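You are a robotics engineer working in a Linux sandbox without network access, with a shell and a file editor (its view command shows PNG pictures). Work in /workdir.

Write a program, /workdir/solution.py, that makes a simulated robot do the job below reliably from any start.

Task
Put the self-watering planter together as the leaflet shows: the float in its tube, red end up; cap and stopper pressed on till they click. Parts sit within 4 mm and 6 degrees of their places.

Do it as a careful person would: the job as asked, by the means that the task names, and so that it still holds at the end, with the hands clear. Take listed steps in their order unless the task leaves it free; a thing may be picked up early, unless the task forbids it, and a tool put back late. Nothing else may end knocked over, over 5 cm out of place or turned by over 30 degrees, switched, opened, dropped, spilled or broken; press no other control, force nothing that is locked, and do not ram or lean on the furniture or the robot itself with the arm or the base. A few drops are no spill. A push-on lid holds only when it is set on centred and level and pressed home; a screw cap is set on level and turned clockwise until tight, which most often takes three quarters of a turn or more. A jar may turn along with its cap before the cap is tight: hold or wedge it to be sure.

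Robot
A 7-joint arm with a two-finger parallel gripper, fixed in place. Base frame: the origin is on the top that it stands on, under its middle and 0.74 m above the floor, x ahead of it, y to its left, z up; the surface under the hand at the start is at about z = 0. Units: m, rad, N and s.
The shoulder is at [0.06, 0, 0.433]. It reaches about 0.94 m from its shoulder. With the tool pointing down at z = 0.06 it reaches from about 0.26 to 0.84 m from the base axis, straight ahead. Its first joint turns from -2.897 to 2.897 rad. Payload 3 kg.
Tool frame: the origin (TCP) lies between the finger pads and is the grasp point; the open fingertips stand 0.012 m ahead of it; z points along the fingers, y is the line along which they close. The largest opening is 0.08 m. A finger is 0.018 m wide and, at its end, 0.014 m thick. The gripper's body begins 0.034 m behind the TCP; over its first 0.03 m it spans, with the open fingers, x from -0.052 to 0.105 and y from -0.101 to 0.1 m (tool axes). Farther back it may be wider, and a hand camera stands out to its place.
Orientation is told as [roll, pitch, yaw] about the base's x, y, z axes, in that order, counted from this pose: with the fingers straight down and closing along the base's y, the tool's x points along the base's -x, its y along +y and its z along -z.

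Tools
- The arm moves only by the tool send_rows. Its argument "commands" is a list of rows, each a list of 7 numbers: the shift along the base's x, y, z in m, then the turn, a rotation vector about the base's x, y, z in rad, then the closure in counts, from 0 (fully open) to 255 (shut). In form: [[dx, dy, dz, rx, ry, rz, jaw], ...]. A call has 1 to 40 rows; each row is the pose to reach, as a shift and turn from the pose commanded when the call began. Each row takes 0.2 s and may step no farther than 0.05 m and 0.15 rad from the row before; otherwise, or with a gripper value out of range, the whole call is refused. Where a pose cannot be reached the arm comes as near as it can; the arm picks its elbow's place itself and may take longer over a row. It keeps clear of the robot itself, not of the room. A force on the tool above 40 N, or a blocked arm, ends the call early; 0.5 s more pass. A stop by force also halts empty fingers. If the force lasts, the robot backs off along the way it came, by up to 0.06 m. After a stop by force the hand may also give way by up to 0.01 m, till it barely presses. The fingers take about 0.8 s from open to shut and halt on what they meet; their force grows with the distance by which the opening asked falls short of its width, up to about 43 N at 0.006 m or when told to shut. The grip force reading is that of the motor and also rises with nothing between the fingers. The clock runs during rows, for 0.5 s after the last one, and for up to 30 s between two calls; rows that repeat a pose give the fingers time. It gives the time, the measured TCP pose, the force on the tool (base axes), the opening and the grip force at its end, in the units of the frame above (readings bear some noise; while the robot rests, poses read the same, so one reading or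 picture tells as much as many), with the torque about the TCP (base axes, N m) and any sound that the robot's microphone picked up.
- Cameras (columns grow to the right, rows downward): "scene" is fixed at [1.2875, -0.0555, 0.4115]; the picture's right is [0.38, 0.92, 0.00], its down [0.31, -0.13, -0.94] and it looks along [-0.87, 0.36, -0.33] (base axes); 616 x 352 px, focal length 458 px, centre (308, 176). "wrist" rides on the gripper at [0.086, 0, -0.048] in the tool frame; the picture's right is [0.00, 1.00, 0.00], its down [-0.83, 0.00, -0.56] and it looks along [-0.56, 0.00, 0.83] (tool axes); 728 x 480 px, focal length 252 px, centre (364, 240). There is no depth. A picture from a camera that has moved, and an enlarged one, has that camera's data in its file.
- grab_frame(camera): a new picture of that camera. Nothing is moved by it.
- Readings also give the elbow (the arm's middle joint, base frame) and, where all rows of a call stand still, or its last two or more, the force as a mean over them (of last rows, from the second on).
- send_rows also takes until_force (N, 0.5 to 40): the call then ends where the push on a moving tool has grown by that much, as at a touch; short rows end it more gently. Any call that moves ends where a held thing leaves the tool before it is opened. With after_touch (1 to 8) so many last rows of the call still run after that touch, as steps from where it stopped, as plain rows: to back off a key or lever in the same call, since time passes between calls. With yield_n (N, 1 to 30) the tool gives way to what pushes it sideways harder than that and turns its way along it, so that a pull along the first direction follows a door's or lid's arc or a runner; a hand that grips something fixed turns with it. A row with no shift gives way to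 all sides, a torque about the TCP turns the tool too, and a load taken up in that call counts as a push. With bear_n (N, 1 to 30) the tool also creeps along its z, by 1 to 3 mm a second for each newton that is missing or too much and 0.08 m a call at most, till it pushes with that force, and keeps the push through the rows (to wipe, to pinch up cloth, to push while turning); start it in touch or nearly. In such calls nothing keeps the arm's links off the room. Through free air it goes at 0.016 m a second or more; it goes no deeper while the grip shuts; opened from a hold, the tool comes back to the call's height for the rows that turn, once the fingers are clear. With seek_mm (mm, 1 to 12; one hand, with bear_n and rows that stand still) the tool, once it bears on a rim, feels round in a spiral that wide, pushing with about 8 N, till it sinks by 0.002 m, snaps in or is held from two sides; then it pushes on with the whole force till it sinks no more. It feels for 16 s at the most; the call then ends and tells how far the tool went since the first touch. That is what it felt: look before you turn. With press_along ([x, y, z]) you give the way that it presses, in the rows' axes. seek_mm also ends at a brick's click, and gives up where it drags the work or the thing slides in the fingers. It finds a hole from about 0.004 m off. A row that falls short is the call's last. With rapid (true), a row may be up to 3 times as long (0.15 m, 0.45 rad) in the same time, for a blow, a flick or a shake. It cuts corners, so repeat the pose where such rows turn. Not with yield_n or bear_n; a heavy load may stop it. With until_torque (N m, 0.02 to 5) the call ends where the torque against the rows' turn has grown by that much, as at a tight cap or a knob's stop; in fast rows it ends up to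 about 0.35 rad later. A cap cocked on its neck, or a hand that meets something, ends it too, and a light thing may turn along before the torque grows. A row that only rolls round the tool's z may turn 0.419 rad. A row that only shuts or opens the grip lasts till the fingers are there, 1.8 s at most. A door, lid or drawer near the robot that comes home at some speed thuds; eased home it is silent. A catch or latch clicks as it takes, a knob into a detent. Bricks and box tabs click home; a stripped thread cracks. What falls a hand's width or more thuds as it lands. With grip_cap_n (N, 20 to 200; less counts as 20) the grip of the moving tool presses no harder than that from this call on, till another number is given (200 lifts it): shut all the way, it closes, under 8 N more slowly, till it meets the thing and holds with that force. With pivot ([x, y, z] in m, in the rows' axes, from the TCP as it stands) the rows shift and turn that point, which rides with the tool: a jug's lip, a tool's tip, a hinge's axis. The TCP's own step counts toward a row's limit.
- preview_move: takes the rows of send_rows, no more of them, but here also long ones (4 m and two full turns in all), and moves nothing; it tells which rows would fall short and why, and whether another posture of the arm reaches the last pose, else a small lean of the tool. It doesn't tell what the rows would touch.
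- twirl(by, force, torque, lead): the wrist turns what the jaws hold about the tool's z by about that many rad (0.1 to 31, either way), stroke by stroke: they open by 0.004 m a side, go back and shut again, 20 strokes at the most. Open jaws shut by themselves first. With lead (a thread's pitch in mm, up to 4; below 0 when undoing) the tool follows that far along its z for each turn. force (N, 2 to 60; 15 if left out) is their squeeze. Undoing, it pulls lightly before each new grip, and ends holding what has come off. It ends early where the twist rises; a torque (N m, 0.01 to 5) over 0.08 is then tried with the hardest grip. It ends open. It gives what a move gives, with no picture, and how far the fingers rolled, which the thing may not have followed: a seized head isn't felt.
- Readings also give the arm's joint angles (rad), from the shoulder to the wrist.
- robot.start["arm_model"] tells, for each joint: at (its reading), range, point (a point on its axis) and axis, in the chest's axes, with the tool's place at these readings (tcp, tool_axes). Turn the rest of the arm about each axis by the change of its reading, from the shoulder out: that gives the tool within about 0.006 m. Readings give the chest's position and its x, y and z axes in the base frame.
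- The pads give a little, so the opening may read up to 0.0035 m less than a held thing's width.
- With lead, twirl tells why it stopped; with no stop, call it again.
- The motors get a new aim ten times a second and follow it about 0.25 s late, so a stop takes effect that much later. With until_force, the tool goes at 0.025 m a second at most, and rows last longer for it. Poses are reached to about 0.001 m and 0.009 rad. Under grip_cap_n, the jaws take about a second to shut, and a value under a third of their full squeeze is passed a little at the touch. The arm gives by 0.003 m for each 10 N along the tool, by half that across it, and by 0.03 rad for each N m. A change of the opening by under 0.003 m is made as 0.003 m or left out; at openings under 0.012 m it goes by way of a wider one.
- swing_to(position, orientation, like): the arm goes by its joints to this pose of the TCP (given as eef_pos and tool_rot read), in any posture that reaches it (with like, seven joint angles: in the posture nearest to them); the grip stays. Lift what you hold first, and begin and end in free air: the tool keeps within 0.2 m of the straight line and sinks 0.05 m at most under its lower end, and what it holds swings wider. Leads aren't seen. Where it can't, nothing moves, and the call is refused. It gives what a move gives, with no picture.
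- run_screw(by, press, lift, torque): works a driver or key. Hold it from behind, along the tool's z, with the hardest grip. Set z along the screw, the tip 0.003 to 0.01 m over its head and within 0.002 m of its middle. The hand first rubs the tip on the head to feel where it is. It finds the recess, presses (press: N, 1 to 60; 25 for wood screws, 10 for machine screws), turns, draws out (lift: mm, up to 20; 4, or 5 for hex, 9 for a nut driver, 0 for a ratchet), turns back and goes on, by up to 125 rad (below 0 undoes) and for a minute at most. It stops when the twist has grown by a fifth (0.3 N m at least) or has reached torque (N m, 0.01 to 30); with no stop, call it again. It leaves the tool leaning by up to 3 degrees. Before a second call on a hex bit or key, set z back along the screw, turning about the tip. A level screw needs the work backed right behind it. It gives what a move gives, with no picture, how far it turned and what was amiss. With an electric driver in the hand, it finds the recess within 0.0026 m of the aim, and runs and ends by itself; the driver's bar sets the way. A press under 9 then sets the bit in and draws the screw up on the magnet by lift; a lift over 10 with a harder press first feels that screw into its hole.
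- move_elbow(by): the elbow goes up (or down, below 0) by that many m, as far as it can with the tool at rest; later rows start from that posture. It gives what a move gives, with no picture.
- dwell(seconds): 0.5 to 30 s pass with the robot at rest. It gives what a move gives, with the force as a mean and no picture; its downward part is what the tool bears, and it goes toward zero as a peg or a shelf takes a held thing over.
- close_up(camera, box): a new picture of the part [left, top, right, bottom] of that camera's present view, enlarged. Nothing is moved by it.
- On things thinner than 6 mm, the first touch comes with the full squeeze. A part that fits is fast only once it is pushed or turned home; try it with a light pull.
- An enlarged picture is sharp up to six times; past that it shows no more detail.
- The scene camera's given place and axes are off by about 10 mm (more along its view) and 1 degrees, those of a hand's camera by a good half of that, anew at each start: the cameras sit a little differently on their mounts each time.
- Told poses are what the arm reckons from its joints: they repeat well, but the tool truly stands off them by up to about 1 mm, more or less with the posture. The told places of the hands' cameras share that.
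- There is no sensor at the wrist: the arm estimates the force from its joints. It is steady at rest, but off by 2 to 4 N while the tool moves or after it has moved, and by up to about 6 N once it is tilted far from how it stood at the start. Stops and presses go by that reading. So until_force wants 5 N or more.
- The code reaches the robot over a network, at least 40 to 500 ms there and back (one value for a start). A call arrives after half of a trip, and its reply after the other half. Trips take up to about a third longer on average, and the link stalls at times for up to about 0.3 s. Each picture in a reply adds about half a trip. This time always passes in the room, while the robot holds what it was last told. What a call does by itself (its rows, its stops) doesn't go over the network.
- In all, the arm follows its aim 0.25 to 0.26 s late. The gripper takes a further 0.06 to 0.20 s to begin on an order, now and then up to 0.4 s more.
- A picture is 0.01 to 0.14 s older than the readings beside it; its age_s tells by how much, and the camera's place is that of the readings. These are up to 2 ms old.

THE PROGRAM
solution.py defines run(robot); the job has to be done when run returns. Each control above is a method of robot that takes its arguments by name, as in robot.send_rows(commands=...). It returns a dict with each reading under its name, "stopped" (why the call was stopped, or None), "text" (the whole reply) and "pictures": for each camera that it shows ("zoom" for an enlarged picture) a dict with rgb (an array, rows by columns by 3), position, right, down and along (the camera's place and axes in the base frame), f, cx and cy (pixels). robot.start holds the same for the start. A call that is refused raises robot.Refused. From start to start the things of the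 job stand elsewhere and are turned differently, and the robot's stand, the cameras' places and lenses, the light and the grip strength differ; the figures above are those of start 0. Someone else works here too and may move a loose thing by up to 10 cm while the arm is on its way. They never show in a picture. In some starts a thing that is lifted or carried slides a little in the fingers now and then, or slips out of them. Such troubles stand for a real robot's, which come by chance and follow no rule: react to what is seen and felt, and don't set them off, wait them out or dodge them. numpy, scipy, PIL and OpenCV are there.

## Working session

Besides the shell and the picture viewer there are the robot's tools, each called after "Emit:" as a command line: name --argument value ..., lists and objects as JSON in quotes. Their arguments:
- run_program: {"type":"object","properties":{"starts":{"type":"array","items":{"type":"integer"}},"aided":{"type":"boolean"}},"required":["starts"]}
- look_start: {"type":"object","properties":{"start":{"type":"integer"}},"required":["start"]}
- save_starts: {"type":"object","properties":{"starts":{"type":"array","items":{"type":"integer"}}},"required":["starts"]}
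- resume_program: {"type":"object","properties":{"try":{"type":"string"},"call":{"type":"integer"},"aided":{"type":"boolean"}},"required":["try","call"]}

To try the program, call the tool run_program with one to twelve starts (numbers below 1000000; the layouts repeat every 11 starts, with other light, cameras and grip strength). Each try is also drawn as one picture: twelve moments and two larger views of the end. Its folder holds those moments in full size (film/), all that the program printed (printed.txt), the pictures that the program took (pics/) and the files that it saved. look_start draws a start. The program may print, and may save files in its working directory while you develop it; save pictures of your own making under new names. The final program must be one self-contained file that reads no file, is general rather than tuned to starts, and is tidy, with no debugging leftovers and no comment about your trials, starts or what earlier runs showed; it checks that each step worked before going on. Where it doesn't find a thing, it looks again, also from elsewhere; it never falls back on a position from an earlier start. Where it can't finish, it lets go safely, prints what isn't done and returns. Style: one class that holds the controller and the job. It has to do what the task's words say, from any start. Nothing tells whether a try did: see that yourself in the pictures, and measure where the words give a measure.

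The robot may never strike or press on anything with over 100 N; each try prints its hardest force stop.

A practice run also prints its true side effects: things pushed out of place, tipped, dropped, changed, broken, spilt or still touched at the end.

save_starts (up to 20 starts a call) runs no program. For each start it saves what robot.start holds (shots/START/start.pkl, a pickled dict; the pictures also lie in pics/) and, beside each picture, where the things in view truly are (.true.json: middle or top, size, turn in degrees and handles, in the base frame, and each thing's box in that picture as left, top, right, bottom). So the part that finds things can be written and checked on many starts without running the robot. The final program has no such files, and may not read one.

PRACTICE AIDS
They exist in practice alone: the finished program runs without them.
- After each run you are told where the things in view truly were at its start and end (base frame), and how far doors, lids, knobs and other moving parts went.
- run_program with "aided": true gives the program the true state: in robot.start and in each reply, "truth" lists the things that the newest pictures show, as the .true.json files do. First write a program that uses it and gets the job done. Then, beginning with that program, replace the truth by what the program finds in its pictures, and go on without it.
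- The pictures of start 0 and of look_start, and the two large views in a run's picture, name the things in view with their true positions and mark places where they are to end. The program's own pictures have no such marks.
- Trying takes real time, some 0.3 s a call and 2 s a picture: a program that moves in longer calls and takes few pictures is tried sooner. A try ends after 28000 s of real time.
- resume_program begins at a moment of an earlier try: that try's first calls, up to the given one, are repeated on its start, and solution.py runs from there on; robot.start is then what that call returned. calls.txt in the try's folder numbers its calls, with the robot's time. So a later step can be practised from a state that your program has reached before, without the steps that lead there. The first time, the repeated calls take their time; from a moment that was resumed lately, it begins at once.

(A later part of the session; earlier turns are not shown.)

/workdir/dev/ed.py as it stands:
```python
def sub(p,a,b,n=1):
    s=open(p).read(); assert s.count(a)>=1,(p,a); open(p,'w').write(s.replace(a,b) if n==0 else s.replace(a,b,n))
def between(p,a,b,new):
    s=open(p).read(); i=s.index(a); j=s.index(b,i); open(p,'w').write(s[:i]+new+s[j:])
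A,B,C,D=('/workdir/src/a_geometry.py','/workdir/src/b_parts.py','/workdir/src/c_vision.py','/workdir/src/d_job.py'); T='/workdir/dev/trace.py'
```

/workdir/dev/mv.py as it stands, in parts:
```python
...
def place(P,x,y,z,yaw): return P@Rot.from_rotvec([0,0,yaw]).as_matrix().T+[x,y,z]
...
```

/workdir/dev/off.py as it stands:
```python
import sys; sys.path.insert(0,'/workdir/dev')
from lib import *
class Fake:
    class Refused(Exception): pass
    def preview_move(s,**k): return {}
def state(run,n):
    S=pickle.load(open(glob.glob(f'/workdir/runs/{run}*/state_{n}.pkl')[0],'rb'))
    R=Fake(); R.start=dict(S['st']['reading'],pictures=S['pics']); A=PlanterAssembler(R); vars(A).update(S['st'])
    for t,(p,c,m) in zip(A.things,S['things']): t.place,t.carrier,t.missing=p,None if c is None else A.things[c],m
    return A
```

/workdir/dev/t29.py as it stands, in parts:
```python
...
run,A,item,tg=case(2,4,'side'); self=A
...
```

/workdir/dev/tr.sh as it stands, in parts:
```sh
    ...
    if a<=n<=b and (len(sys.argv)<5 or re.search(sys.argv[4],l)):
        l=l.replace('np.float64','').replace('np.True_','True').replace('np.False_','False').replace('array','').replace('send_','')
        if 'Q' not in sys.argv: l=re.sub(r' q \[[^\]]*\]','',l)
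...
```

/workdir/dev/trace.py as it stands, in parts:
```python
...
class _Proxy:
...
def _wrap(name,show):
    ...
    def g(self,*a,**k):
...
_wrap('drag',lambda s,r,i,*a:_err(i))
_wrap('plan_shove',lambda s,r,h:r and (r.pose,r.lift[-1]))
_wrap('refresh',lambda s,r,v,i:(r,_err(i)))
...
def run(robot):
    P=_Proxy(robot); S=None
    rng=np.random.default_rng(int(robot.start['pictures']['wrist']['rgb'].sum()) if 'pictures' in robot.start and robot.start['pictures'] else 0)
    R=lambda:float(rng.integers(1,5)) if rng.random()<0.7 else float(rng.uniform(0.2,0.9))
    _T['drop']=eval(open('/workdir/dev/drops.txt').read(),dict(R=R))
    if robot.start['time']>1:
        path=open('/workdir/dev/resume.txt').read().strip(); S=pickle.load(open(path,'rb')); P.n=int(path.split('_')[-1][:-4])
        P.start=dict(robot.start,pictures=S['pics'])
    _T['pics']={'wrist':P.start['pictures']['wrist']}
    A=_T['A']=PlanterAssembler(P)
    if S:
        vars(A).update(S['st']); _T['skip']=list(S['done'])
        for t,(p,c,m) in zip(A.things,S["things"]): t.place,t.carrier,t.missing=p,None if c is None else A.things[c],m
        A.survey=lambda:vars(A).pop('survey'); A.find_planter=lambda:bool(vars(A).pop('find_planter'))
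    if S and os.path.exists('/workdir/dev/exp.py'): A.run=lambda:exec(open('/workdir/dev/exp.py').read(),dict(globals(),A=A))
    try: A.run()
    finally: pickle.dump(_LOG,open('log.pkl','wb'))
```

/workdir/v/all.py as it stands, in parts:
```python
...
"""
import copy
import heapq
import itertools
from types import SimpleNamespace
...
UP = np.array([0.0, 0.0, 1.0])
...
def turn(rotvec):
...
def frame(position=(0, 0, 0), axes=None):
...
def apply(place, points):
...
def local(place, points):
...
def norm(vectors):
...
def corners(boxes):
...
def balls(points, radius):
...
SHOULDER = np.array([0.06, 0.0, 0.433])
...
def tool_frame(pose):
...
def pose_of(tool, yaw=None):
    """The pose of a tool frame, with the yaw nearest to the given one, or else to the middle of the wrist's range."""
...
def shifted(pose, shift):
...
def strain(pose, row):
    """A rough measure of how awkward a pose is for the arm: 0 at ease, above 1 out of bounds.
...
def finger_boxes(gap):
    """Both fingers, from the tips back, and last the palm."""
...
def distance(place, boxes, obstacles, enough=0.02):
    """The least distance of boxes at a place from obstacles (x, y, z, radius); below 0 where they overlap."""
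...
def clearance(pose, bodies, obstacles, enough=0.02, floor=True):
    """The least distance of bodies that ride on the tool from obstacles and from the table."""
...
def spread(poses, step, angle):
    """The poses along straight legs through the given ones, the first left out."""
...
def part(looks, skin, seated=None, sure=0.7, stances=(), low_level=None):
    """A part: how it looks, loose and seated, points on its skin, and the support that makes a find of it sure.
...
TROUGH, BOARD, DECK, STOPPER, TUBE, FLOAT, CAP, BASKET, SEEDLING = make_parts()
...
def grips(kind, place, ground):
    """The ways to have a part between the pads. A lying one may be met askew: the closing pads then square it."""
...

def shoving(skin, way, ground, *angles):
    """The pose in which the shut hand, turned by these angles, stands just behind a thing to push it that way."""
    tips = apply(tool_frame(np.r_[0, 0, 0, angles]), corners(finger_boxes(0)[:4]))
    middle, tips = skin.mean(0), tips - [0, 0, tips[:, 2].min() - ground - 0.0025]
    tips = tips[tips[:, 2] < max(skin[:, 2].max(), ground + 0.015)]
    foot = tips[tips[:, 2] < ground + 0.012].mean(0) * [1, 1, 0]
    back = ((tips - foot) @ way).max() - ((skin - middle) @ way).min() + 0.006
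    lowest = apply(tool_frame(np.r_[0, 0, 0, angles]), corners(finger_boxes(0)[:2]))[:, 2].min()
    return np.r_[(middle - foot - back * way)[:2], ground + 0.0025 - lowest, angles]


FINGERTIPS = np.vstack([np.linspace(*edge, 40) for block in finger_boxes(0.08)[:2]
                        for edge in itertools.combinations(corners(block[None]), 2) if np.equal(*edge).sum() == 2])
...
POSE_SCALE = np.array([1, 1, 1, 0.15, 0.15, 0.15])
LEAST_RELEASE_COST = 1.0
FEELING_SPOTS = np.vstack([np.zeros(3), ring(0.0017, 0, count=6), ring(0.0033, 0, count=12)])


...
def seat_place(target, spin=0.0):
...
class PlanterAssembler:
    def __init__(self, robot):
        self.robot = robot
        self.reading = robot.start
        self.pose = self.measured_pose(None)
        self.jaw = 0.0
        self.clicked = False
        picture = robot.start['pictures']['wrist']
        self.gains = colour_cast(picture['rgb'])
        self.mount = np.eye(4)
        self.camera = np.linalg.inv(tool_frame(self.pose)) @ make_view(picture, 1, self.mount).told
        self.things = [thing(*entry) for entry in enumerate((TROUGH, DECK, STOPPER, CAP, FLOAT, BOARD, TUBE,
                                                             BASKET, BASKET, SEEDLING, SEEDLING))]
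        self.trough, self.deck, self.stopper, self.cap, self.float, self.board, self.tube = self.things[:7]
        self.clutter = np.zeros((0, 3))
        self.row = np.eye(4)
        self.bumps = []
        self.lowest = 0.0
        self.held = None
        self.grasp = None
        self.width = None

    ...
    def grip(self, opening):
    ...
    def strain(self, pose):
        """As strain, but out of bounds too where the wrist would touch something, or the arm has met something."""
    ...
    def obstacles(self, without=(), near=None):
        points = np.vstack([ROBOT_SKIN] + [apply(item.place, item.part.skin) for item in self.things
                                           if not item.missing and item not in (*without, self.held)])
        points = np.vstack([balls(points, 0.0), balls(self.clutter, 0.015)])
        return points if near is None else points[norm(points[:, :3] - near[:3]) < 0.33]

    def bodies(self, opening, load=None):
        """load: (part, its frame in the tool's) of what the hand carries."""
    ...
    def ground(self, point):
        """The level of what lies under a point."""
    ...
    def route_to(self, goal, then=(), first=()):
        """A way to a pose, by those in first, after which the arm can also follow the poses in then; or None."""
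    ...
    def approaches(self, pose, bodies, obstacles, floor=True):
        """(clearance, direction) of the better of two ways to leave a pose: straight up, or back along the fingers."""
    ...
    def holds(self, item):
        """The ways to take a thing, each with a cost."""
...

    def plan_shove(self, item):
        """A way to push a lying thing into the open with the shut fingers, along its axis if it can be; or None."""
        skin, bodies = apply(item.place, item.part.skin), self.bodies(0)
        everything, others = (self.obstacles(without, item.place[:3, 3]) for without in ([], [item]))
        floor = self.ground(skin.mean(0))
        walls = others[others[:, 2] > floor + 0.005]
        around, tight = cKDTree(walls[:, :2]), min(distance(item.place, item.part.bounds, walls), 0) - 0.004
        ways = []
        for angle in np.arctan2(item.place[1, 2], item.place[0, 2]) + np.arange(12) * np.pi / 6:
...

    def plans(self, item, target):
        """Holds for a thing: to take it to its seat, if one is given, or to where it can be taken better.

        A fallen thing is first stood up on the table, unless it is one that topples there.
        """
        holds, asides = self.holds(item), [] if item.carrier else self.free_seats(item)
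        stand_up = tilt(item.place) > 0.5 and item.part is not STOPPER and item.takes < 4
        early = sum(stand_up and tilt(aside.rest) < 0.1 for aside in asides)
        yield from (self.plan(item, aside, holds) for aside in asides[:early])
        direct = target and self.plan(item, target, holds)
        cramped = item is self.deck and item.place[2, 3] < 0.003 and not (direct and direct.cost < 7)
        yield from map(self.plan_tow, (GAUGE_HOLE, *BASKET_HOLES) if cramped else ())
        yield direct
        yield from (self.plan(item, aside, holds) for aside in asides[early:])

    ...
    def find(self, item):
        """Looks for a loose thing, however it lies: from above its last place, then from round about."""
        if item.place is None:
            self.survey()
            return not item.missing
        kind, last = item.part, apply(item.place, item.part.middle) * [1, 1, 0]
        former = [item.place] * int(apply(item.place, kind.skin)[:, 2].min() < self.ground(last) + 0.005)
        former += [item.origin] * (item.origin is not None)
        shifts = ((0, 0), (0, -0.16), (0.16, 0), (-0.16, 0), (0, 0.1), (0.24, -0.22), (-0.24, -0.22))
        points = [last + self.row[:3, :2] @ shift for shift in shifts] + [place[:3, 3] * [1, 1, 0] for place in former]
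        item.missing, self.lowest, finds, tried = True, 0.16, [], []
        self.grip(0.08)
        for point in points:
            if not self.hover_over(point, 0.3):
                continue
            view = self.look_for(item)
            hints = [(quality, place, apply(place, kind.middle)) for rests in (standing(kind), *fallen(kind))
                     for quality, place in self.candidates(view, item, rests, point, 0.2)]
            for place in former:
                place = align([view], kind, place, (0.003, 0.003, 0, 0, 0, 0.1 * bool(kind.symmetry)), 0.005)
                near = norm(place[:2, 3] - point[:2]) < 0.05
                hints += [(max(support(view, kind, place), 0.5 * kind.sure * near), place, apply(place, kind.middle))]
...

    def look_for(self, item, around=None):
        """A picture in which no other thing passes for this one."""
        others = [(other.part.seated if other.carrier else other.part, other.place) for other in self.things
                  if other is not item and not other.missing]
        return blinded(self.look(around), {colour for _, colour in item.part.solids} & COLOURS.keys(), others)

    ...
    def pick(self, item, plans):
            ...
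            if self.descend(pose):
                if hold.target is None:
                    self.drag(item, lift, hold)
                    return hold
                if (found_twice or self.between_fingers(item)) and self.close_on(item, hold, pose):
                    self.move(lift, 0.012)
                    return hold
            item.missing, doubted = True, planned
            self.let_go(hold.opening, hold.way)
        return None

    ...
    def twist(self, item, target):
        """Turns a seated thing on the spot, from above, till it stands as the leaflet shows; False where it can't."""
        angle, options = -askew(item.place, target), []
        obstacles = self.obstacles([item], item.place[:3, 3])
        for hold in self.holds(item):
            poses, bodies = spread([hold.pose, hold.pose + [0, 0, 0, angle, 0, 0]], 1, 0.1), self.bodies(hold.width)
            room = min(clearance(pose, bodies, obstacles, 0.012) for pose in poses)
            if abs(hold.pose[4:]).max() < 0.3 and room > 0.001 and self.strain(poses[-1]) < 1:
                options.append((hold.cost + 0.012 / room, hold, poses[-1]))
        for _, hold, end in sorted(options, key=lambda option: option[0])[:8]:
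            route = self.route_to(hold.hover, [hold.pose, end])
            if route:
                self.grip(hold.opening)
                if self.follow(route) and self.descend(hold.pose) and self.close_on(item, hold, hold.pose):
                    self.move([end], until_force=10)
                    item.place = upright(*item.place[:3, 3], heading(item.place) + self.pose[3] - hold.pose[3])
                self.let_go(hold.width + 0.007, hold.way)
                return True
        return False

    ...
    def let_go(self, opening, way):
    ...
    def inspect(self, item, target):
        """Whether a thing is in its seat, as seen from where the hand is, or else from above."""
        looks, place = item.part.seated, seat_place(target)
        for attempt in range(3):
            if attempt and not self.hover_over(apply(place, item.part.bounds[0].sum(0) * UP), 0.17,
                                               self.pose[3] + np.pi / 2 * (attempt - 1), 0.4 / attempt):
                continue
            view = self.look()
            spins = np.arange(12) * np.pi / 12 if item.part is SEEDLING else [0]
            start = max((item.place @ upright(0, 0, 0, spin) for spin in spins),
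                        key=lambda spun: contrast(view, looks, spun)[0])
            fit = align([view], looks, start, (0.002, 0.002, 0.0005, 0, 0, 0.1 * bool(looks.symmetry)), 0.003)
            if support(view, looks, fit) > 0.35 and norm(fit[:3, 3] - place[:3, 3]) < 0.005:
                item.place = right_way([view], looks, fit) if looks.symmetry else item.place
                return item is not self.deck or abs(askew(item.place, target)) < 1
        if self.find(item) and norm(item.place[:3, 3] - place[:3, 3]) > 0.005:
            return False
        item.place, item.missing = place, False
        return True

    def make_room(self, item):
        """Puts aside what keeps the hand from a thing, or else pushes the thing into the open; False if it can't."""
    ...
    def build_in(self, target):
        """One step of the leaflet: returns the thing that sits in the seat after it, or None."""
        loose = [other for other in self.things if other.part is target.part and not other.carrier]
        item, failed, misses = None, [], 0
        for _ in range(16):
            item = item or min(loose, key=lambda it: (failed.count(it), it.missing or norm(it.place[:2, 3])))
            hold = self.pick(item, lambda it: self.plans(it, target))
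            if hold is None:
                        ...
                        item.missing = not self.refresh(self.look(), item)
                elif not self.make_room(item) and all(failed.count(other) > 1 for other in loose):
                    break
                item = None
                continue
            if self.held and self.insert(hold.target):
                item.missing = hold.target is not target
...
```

View /workdir/v/a.png

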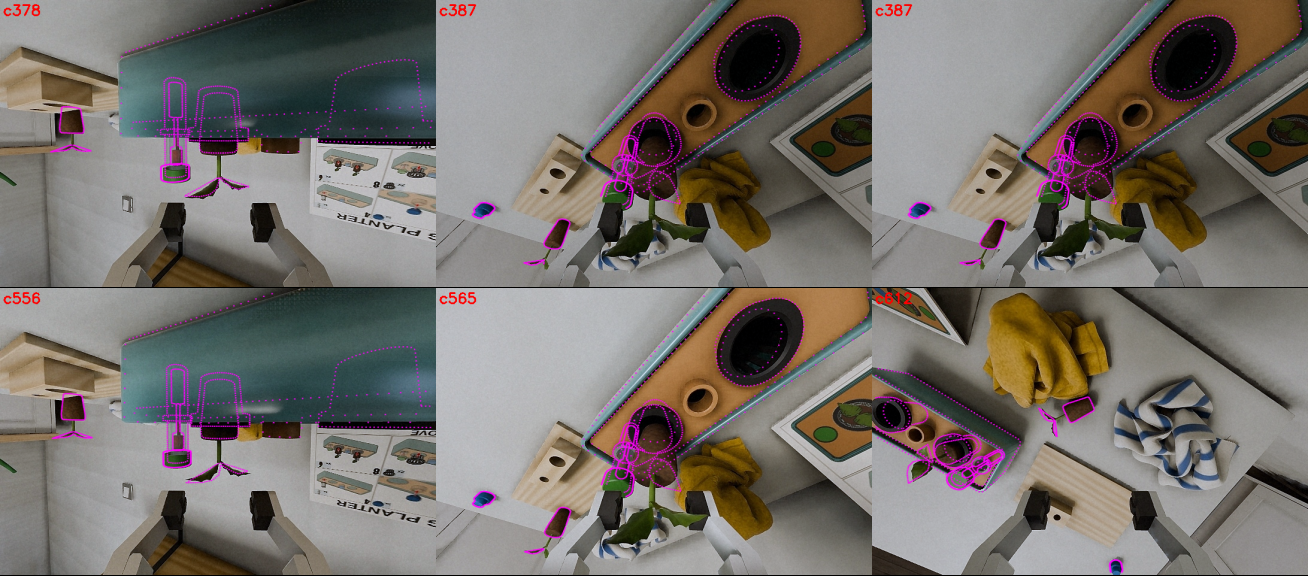

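```bash
cd /workdir/dev; cat > t53.py <<'E'
from off import *
for run,n in (('055_start230',427),('055_start233',606)):
    A=state(run,n); it=[t for t in A.things if t.part is SEEDLING and not t.carrier][0]
    print(run,it.missing,apply(it.place,[[0,0,0],[0,0,.053]]).round(3),local(A.row,it.place[:3,3]).round(3))
    G=list(grips(it.part,it.place,0)); H=A.holds(it); print(len(G),len(H))
    obs=A.obstacles([],it.place[:3,3]); soft=obs[obs[:,3]>0]; hard=obs[obs[:,3]==0]
    rs=[(round(A.approaches(g.pose,A.bodies(g.span+0.009),hard)[0],4),round(A.approaches(g.pose,A.bodies(g.span+0.009),soft)[0],4),round(strain(g.pose,A.row),2),round(A.strain(g.pose),2),g.pose.round(2).tolist()) for g in G]
    ok=[r for r in rs if r[0]>0.001]; print('hard ok',len(ok),'soft ok',sum(r[1]>0.001 for r in ok),'strain ok',sum(r[2]<1 for r in ok), 'barred ok',sum(r[3]<1 for r in ok))
    for r in sorted([r for r in ok if r[3]<1],key=lambda r:-r[1])[:4]: print(r)
    for r in sorted([r for r in ok if r[1]>0.001],key=lambda r:r[2])[:4]: print(r)
    c=A.clutter; near=c[norm(c[:,:2]-it.place[:2,3])<0.13]; print(len(near), near[:,2].max())
    img=np.full((500,1000,3),255,np.uint8); P=lambda p:(int((p[0]+0.1)*900),int(500-(p[1]-0.1)*900))
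    for p in A.obstacles(): cv2.circle(img,P(p),1 if p[3]==0 else 4,(0,0,0) if p[3]==0 else (int(255*min(1,p[2]/0.2)),100,255-int(255*min(1,p[2]/0.2))),-1)
    cv2.imwrite('/workdir/v/%s.png'%run[-3:],img)
cv2.imwrite('/workdir/v/a.png',np.vstack([cv2.imread('/workdir/v/%s.png'%k) for k in (230,233)]))
E
python3 t53.py | sed 's/np.float64//g'
```

```text
055_start230 False [[0.348 0.416 0.015]
 [0.296 0.409 0.021]] [-0.387  0.137  0.015]
744 0
hard ok 107 soft ok 0 strain ok 107 barred ok 101
((0.0013), (-0.0269), 0, 0, [0.33, 0.42, 0.03, -0.29, 0.71, -0.4])
((0.0013), (-0.0282), 0, 0, [0.33, 0.42, 0.03, -0.24, 0.62, -0.37])
((0.002), (-0.0291), 0, 0, [0.32, 0.42, 0.02, 0.16, 0.05, -0.3])
((0.002), (-0.0293), 0, 0, [0.32, 0.41, 0.02, 0.19, -0.05, -0.3])
289 0.168
055_start233 False [[0.646 0.485 0.017]
 [0.615 0.443 0.022]] [-0.09   0.202  0.017]
744 0
hard ok 425 soft ok 0 strain ok 228 barred ok 158
((0.0039), (-0.0011), (0.82), (0.82), [0.63, 0.47, 0.02, 3.69, -0.13, -0.0])
((0.0039), (-0.0011), (0.82), (0.82), [0.63, 0.47, 0.02, 0.55, 0.13, -0.0])
((0.0043), (-0.0023), (0.46), (0.46), [0.63, 0.47, 0.02, 3.69, -0.03, -0.0])
((0.0043), (-0.0023), (0.46), (0.46), [0.63, 0.47, 0.02, 0.55, 0.03, 0.0])
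37 0.06
```

View /workdir/v/a.png

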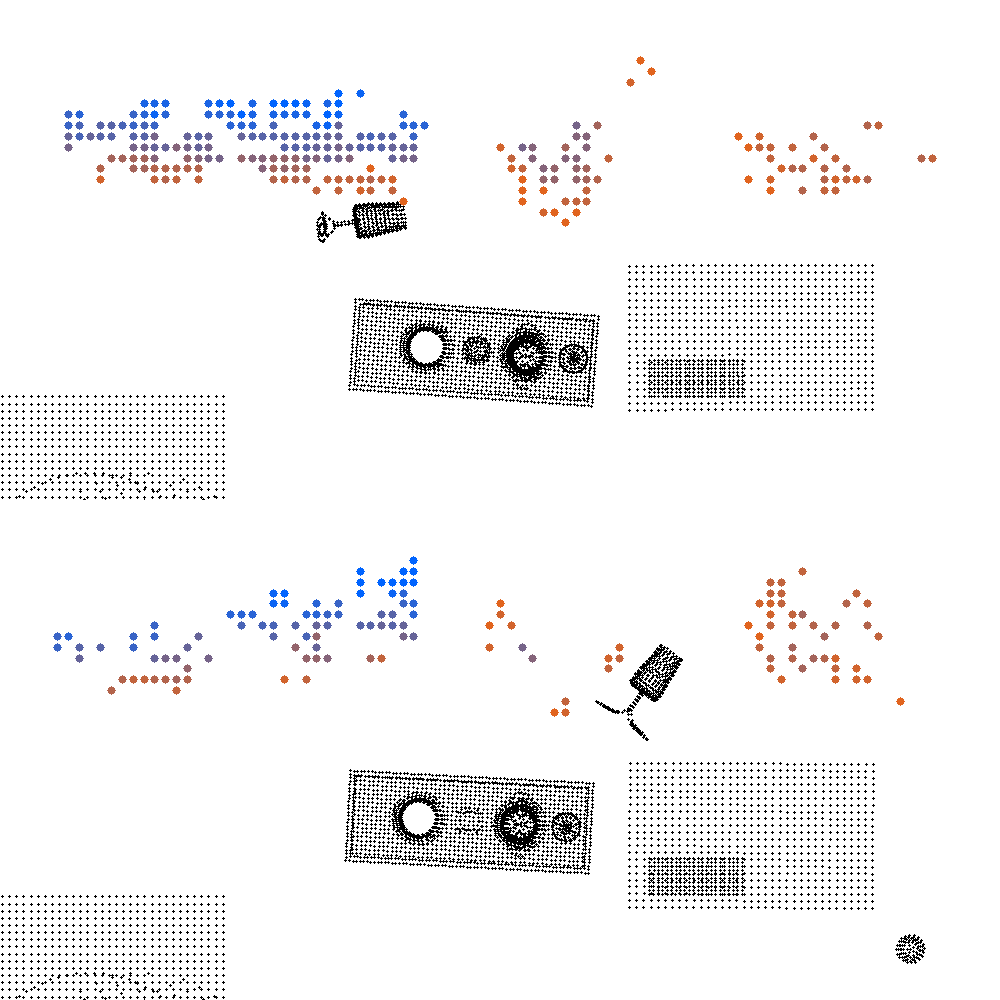

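```bash
cd /workdir; cat > /tmp/e.py <<'E'
exec(open('dev/ed.py').read())
between(B,'''def shoving(''','''FINGERTIPS =''','''def shoving(kind, place, way, ground, angles):
    """The pose in which the shut hand, turned by these angles, stands just behind a thing to push it that way."""
    skin, tips = apply(place, kind.skin), apply(tool_frame(np.r_[0, 0, 0, angles]), corners(finger_boxes(0)[:4]))
    middle, height = skin.mean(0), ground + 0.0025 - tips[:, 2].min()
    lane = (skin - middle)[abs((skin - middle) @ np.cross(UP, way)) < 0.025]
    tips = tips[tips[:, 2] + height < max(skin[:, 2].max(), ground + 0.015)]
    foot = tips[tips[:, 2] + height < ground + 0.012].mean(0)
    back = ((tips - foot) @ way).max() - (lane @ way).min() + 0.006
    return np.r_[(middle - foot - back * way)[:2], height, angles]


def rolling(kind, place, way, back, angles):
    """The same for fingertips that stand just over the thing, that far behind its ridge, to roll it along."""
    body = apply(place, kind.solids[0][0])
    tips = apply(tool_frame(np.r_[0, 0, 0, angles]), corners(finger_boxes(0)[:2]))
    foot = tips[tips[:, 2] < tips[:, 2].min() + 0.002].mean(0)
    return np.r_[(body.mean(0) - foot - back * way)[:2], body[:, 2].max() + 0.003 - tips[:, 2].min(), angles]


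''')
between(D,'''    def plan_shove(''','''    def plans(''','''    def ways_into_open(self, item):
        """(gain in room, length, direction) of the straight ways along which a lying thing is free to be pushed."""
        skin, others = apply(item.place, item.part.skin), self.obstacles([item], item.place[:3, 3])
        walls = others[others[:, 2] > self.ground(skin.mean(0)) + 0.005]
        around, tight = cKDTree(walls[:, :2]), min(distance(item.place, item.part.bounds, walls), 0) - 0.004

        def worth(shift):
            room = np.quantile(around.query((skin + shift)[:, :2])[0], 0.8)
            return min(room, 0.09) - 0.1 * norm(shift) - max(0, norm((skin.mean(0) + shift - SHOULDER)[:2]) - 0.62)

        for angle in np.arctan2(item.place[1, 2], item.place[0, 2]) + np.arange(12) * np.pi / 6:
            way = turn(angle * UP)[:, 0]
            free = itertools.takewhile(lambda shift: distance(frame(shift) @ item.place, item.part.bounds, walls) > tight,
                                       np.outer(np.arange(0, 0.13, 0.01), way))
            shift = max(free, key=worth)
            if norm(shift) > 0.015:
                yield worth(shift) - worth(0 * way), norm(shift), way

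    def plan_shove(self, item):
        """A way to get a lying thing into the open with the shut fingers; or None.

        They push it, best along its axis. Where they can't get behind it, they press on it and roll it out.
        """
        kind, place, bodies, strokes = item.part, item.place, self.bodies(0), []
        everything, others = (self.obstacles(without, place[:3, 3]) for without in ([], [item]))
        for gain, length, way in self.ways_into_open(item):
            axial = abs(way @ place[:3, 2])
            strokes.append((gain * (1 + axial ** 4), (length + 0.006) * way, 0,
                            functools.partial(shoving, kind, place, way, self.ground(apply(place, kind.middle)))))
            strokes += [(gain * (0.6 - 0.3 * axial + back), 0.04 * way, 0.007,
                         functools.partial(rolling, kind, place, way, back)) for back in (0.007, 0.002)]
        for _, shift, sink, start in sorted(strokes, key=lambda stroke: -stroke[0]):
            options = []
            for angles in itertools.product(np.arange(24) * np.pi / 12, (0, 0.3, -0.3, 0.6), (0, 0.3, -0.3)):
                pose = pose_of(tool_frame(start(angles)))
                path = [pose, shifted(pose, -sink * UP), shifted(pose, shift - sink * UP)]
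                if max(map(self.strain, path[1:])) < 1:
                    room, back = self.approaches(pose, bodies, everything)
                    if room > 0.001 and all(clearance(step, bodies, others) > 0.001 for step in spread(path, 0.02, 1)):
                        options.append((self.strain(pose) + abs(pose[4:]).sum() + 0.005 / room, path, back))
            for _, (pose, *path), back in sorted(options, key=lambda option: option[0])[:10]:
                room, out = self.approaches(path[-1], bodies, others)
                route = room > 0.001 and self.route_to(shifted(pose, 0.055 * back), [pose, path[-1]])
                if route:
                    path = spread([pose, *path], 0.004, 1)
                    trail = [frame((step - pose)[:3] * [1, 1, 0] * (0.4 if sink else 0.9)) @ place
                             for step in (pose, *path)]
                    return SimpleNamespace(pose=pose, hover=route[-1], route=route, lift=path, way=out, opening=0,
                                           target=None, spot=kind.middle, trail=trail)
        return None

''')
sub(A,'import copy\n','import copy\nimport functools\n')
sub(D,"balls(self.clutter, 0.015)","balls(self.clutter, self.berth)")
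sub(D,'''        self.row = np.eye(4)
''','''        self.berth = WIDE_BERTH
        self.row = np.eye(4)
''')
sub(D,'''LEAST_RELEASE_COST = 1.0
''','''LEAST_RELEASE_COST = 1.0
WIDE_BERTH, NARROW_BERTH = 0.015, 0.004  # how far the hand keeps from things that are not of the job
''')
sub(D,'''        item, failed, misses = None, [], 0
        for _ in range(16):''','''        item, failed, misses, self.berth = None, [], 0, WIDE_BERTH
        for _ in range(24):''')
sub(D,'''                elif not self.make_room(item) and all(failed.count(other) > 1 for other in loose):
                    break
''','''                elif not self.make_room(item) and all(failed.count(other) > 1 for other in loose):
                    if self.berth == NARROW_BERTH or item.missing:
                        break
                    self.berth = NARROW_BERTH
''')
# the twist lets go as wide as it came
sub(D,'''poses, bodies = spread([hold.pose, hold.pose + [0, 0, 0, angle, 0, 0]], 1, 0.1), self.bodies(hold.width)
            room = min(clearance(pose, bodies, obstacles, 0.012) for pose in poses)
''','''poses = spread([hold.pose, hold.pose + [0, 0, 0, angle, 0, 0]], 1, 0.1)
            room = min(clearance(pose, self.bodies(hold.opening if pose is poses[-1] else hold.width), obstacles, 0.012)
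                       for pose in poses)
''')
sub(D,"self.let_go(hold.width + 0.007, hold.way)","self.let_go(hold.opening, hold.way)")
sub(D,'''        """Whether a thing is in its seat, as seen from where the hand is, or else from above."""
        looks, place = item.part.seated, seat_place(target)
        for attempt in range(3):
''','''        """Whether a thing is in its seat, as seen from where the hand is, or else from above.

        A view from the side doesn't tell how a seedling is turned.
        """
        looks, place = item.part.seated, seat_place(target)
        for attempt in range(int(item.part is SEEDLING and self.pose[4] < -0.3), 3):
''')
sub(D,'''        shifts = ((0, 0), (0, -0.16), (0.16, 0), (-0.16, 0), (0, 0.1), (0.24, -0.22), (-0.24, -0.22))
        points = [last + self.row[:3, :2] @ shift for shift in shifts] + [place[:3, 3] * [1, 1, 0] for place in former]
        item.missing, self.lowest, finds, tried = True, 0.16, [], []
        self.grip(0.08)
        for point in points:
''','''        item.missing, self.lowest, finds, tried = True, 0.16, [], []
        self.grip(0.08)
        for point in self.search_points(last, [place[:3, 3] * [1, 1, 0] for place in former]):
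''')
sub(D,'''    def look_for(self''','''    def search_points(self, last, likely):
        """Points of the table to search: round a thing's last place, the likely ones, then all along the row."""
        shifts = ((0, 0), (0, -0.16), (0.16, 0), (-0.16, 0), (0, 0.1))
        points = [last + self.row[:3, :2] @ shift for shift in shifts] + likely
        grid = [apply(self.row, [along, across, 0]) * [1, 1, 0]
                for along in np.arange(-0.9, 1, 0.2) for across in (-0.5, -0.32, -0.14, 0.1)]
        return points + sorted((point for point in grid if 0.25 < norm((point - SHOULDER)[:2]) < 0.8
                                and norm(points - point).min() > 0.1), key=lambda point: norm(point - last))[:14]

    def look_for(self''')
sub(T,"_wrap('plan_shove',lambda s,r,h:r and (r.pose,r.lift[-1]))","_wrap('plan_shove',lambda s,r,h:r and (r.pose,r.lift[-1]-r.pose))")
sub(T,"A.survey=lambda:","A.berth=WIDE_BERTH; A.survey=lambda:")
E
python3 /tmp/e.py; awk 'length>120' src/*.py; cd dev; cat > t54.py <<'E'
from off import *
import time
for run,n in (('055_start231',353),('055_start232',382),('055_start230',427),('055_start233',606)):
  for b in (0.015,0.004):
    A=state(run,n); A.berth=b; it=[t for t in A.things if t.part is SEEDLING and not t.carrier][0]
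    t=time.time(); h=A.plan_shove(it); print(run,b,len(A.holds(it)),h and (h.pose.round(3),(h.lift[-1]-h.pose).round(3)),round(time.time()-t))
print(np.array(A.search_points(np.array([0.83,0.235,0]),[])).round(2)[:,:2].tolist())
E
python3 t54.py
```

```text
            free = itertools.takewhile(lambda shift: distance(frame(shift) @ item.place, item.part.bounds, walls) > tight,
055_start231 0.015 0 (array([ 0.461,  0.213,  0.054,  1.309, -0.3  ,  0.   ]), array([-0.001, -0.04 , -0.007,  0.   ,  0.   ,  0.   ])) 33
055_start231 0.004 0 (array([ 0.461,  0.213,  0.054,  1.309, -0.3  ,  0.   ]), array([-0.001, -0.04 , -0.007,  0.   ,  0.   ,  0.   ])) 34
055_start232 0.015 0 (array([ 0.331,  0.199,  0.057, -1.571,  0.6  , -0.3  ]), array([ 0.006, -0.04 , -0.007,  0.   ,  0.   ,  0.   ])) 34
055_start232 0.004 0 (array([ 0.331,  0.199,  0.057, -1.571,  0.6  , -0.3  ]), array([ 0.006, -0.04 , -0.007,  0.   ,  0.   ,  0.   ])) 33
055_start230 0.015 0 (array([0.321, 0.413, 0.054, 1.833, 0.   , 0.   ]), array([-0.032, -0.025, -0.007,  0.   ,  0.   ,  0.   ])) 15
055_start230 0.004 0 (array([ 0.335,  0.419,  0.058,  1.833,  0.   , -0.3  ]), array([-0.032, -0.025, -0.007,  0.   ,  0.   ,  0.   ])) 15
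055_start233 0.015 0 (array([ 0.638,  0.477,  0.059,  2.618,  0.   , -0.3  ]), array([-0.023, -0.032, -0.007,  0.   ,  0.   ,  0.   ])) 6
055_start233 0.004 52 (array([0.667, 0.512, 0.018, 0.   , 0.   , 0.3  ]), array([-0.044, -0.062,  0.   ,  0.   ,  0.   ,  0.   ])) 3
[[0.83, 0.24], [0.83, 0.08], [0.99, 0.23], [0.67, 0.24], [0.83, 0.33], [0.64, 0.38], [0.83, -0.04], [0.63, -0.04], [0.43, 0.14], [0.44, 0.38], [0.43, -0.04], [0.63, -0.22], [0.43, -0.22], [0.24, 0.38], [0.23, -0.22], [0.04, 0.39], [-0.17, 0.15], [-0.16, 0.39], [-0.17, -0.21]]
```

```bash
cd /workdir && awk 'length>120 {print FILENAME": "FNR}' src/*.py; wc -l src/*.py; cat mk.sh; cat dev/drops.txt; ls dev | head -100
```

```text
src/d_job.py: 415
   303 src/a_geometry.py
   249 src/b_parts.py
   466 src/c_vision.py
  1107 src/d_job.py
  2125 total
#!/bin/sh
cd /workdir
if [ "$1" = final ]; then cat src/*.py > solution.py; else cat src/*.py dev/trace.py > solution.py; fi
python3 -m py_compile solution.py && wc -l solution.py
{}
base.py
bench.py
crop.py
drops.txt
e1.py
e2.py
e3.py
e4.py
e5.py
e6.py
e7.py
ed.py
exp1.py
exp_head.py
last_dev.py
leaf_fit.py
lib.py
m1.py
m2.py
m3.py
m4.py
map.py
mount_truth.py
mv.py
off.py
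pad_fit.py
pad_view.py
pics.py
probe8.py
recal.py
resume.txt
room.py
s.sh
seed_eval.py
seed_views.py
show.py
slides.py
slips.py
sum.py
t1.py
t10.py
t11.py
t12.py
t13.py
t14.py
t15.py
t16.py
t17.py
t18.py
t19.py
t2.py
t20.py
t21.py
t22.py
t23.py
t24.py
t25.py
t26.py
t27.py
t28.py
t29.py
t3.py
t30.py
t31.py
t32.py
t33.py
t34.py
t35.py
t36.py
t37.py
t38.py
t39.py
t4.py
t40.py
t41.py
t42.py
t43.py
t44.py
t45.py
t46.py
t47.py
t48.py
t49.py
t5.py
t50.py
t51.py
t52.py
t53.py
t54.py
t55.py
t6.py
t60.py
t61.py
t62.py
t63.py
t64.py
t65.py
t66.py
t67.py
t68.py
```

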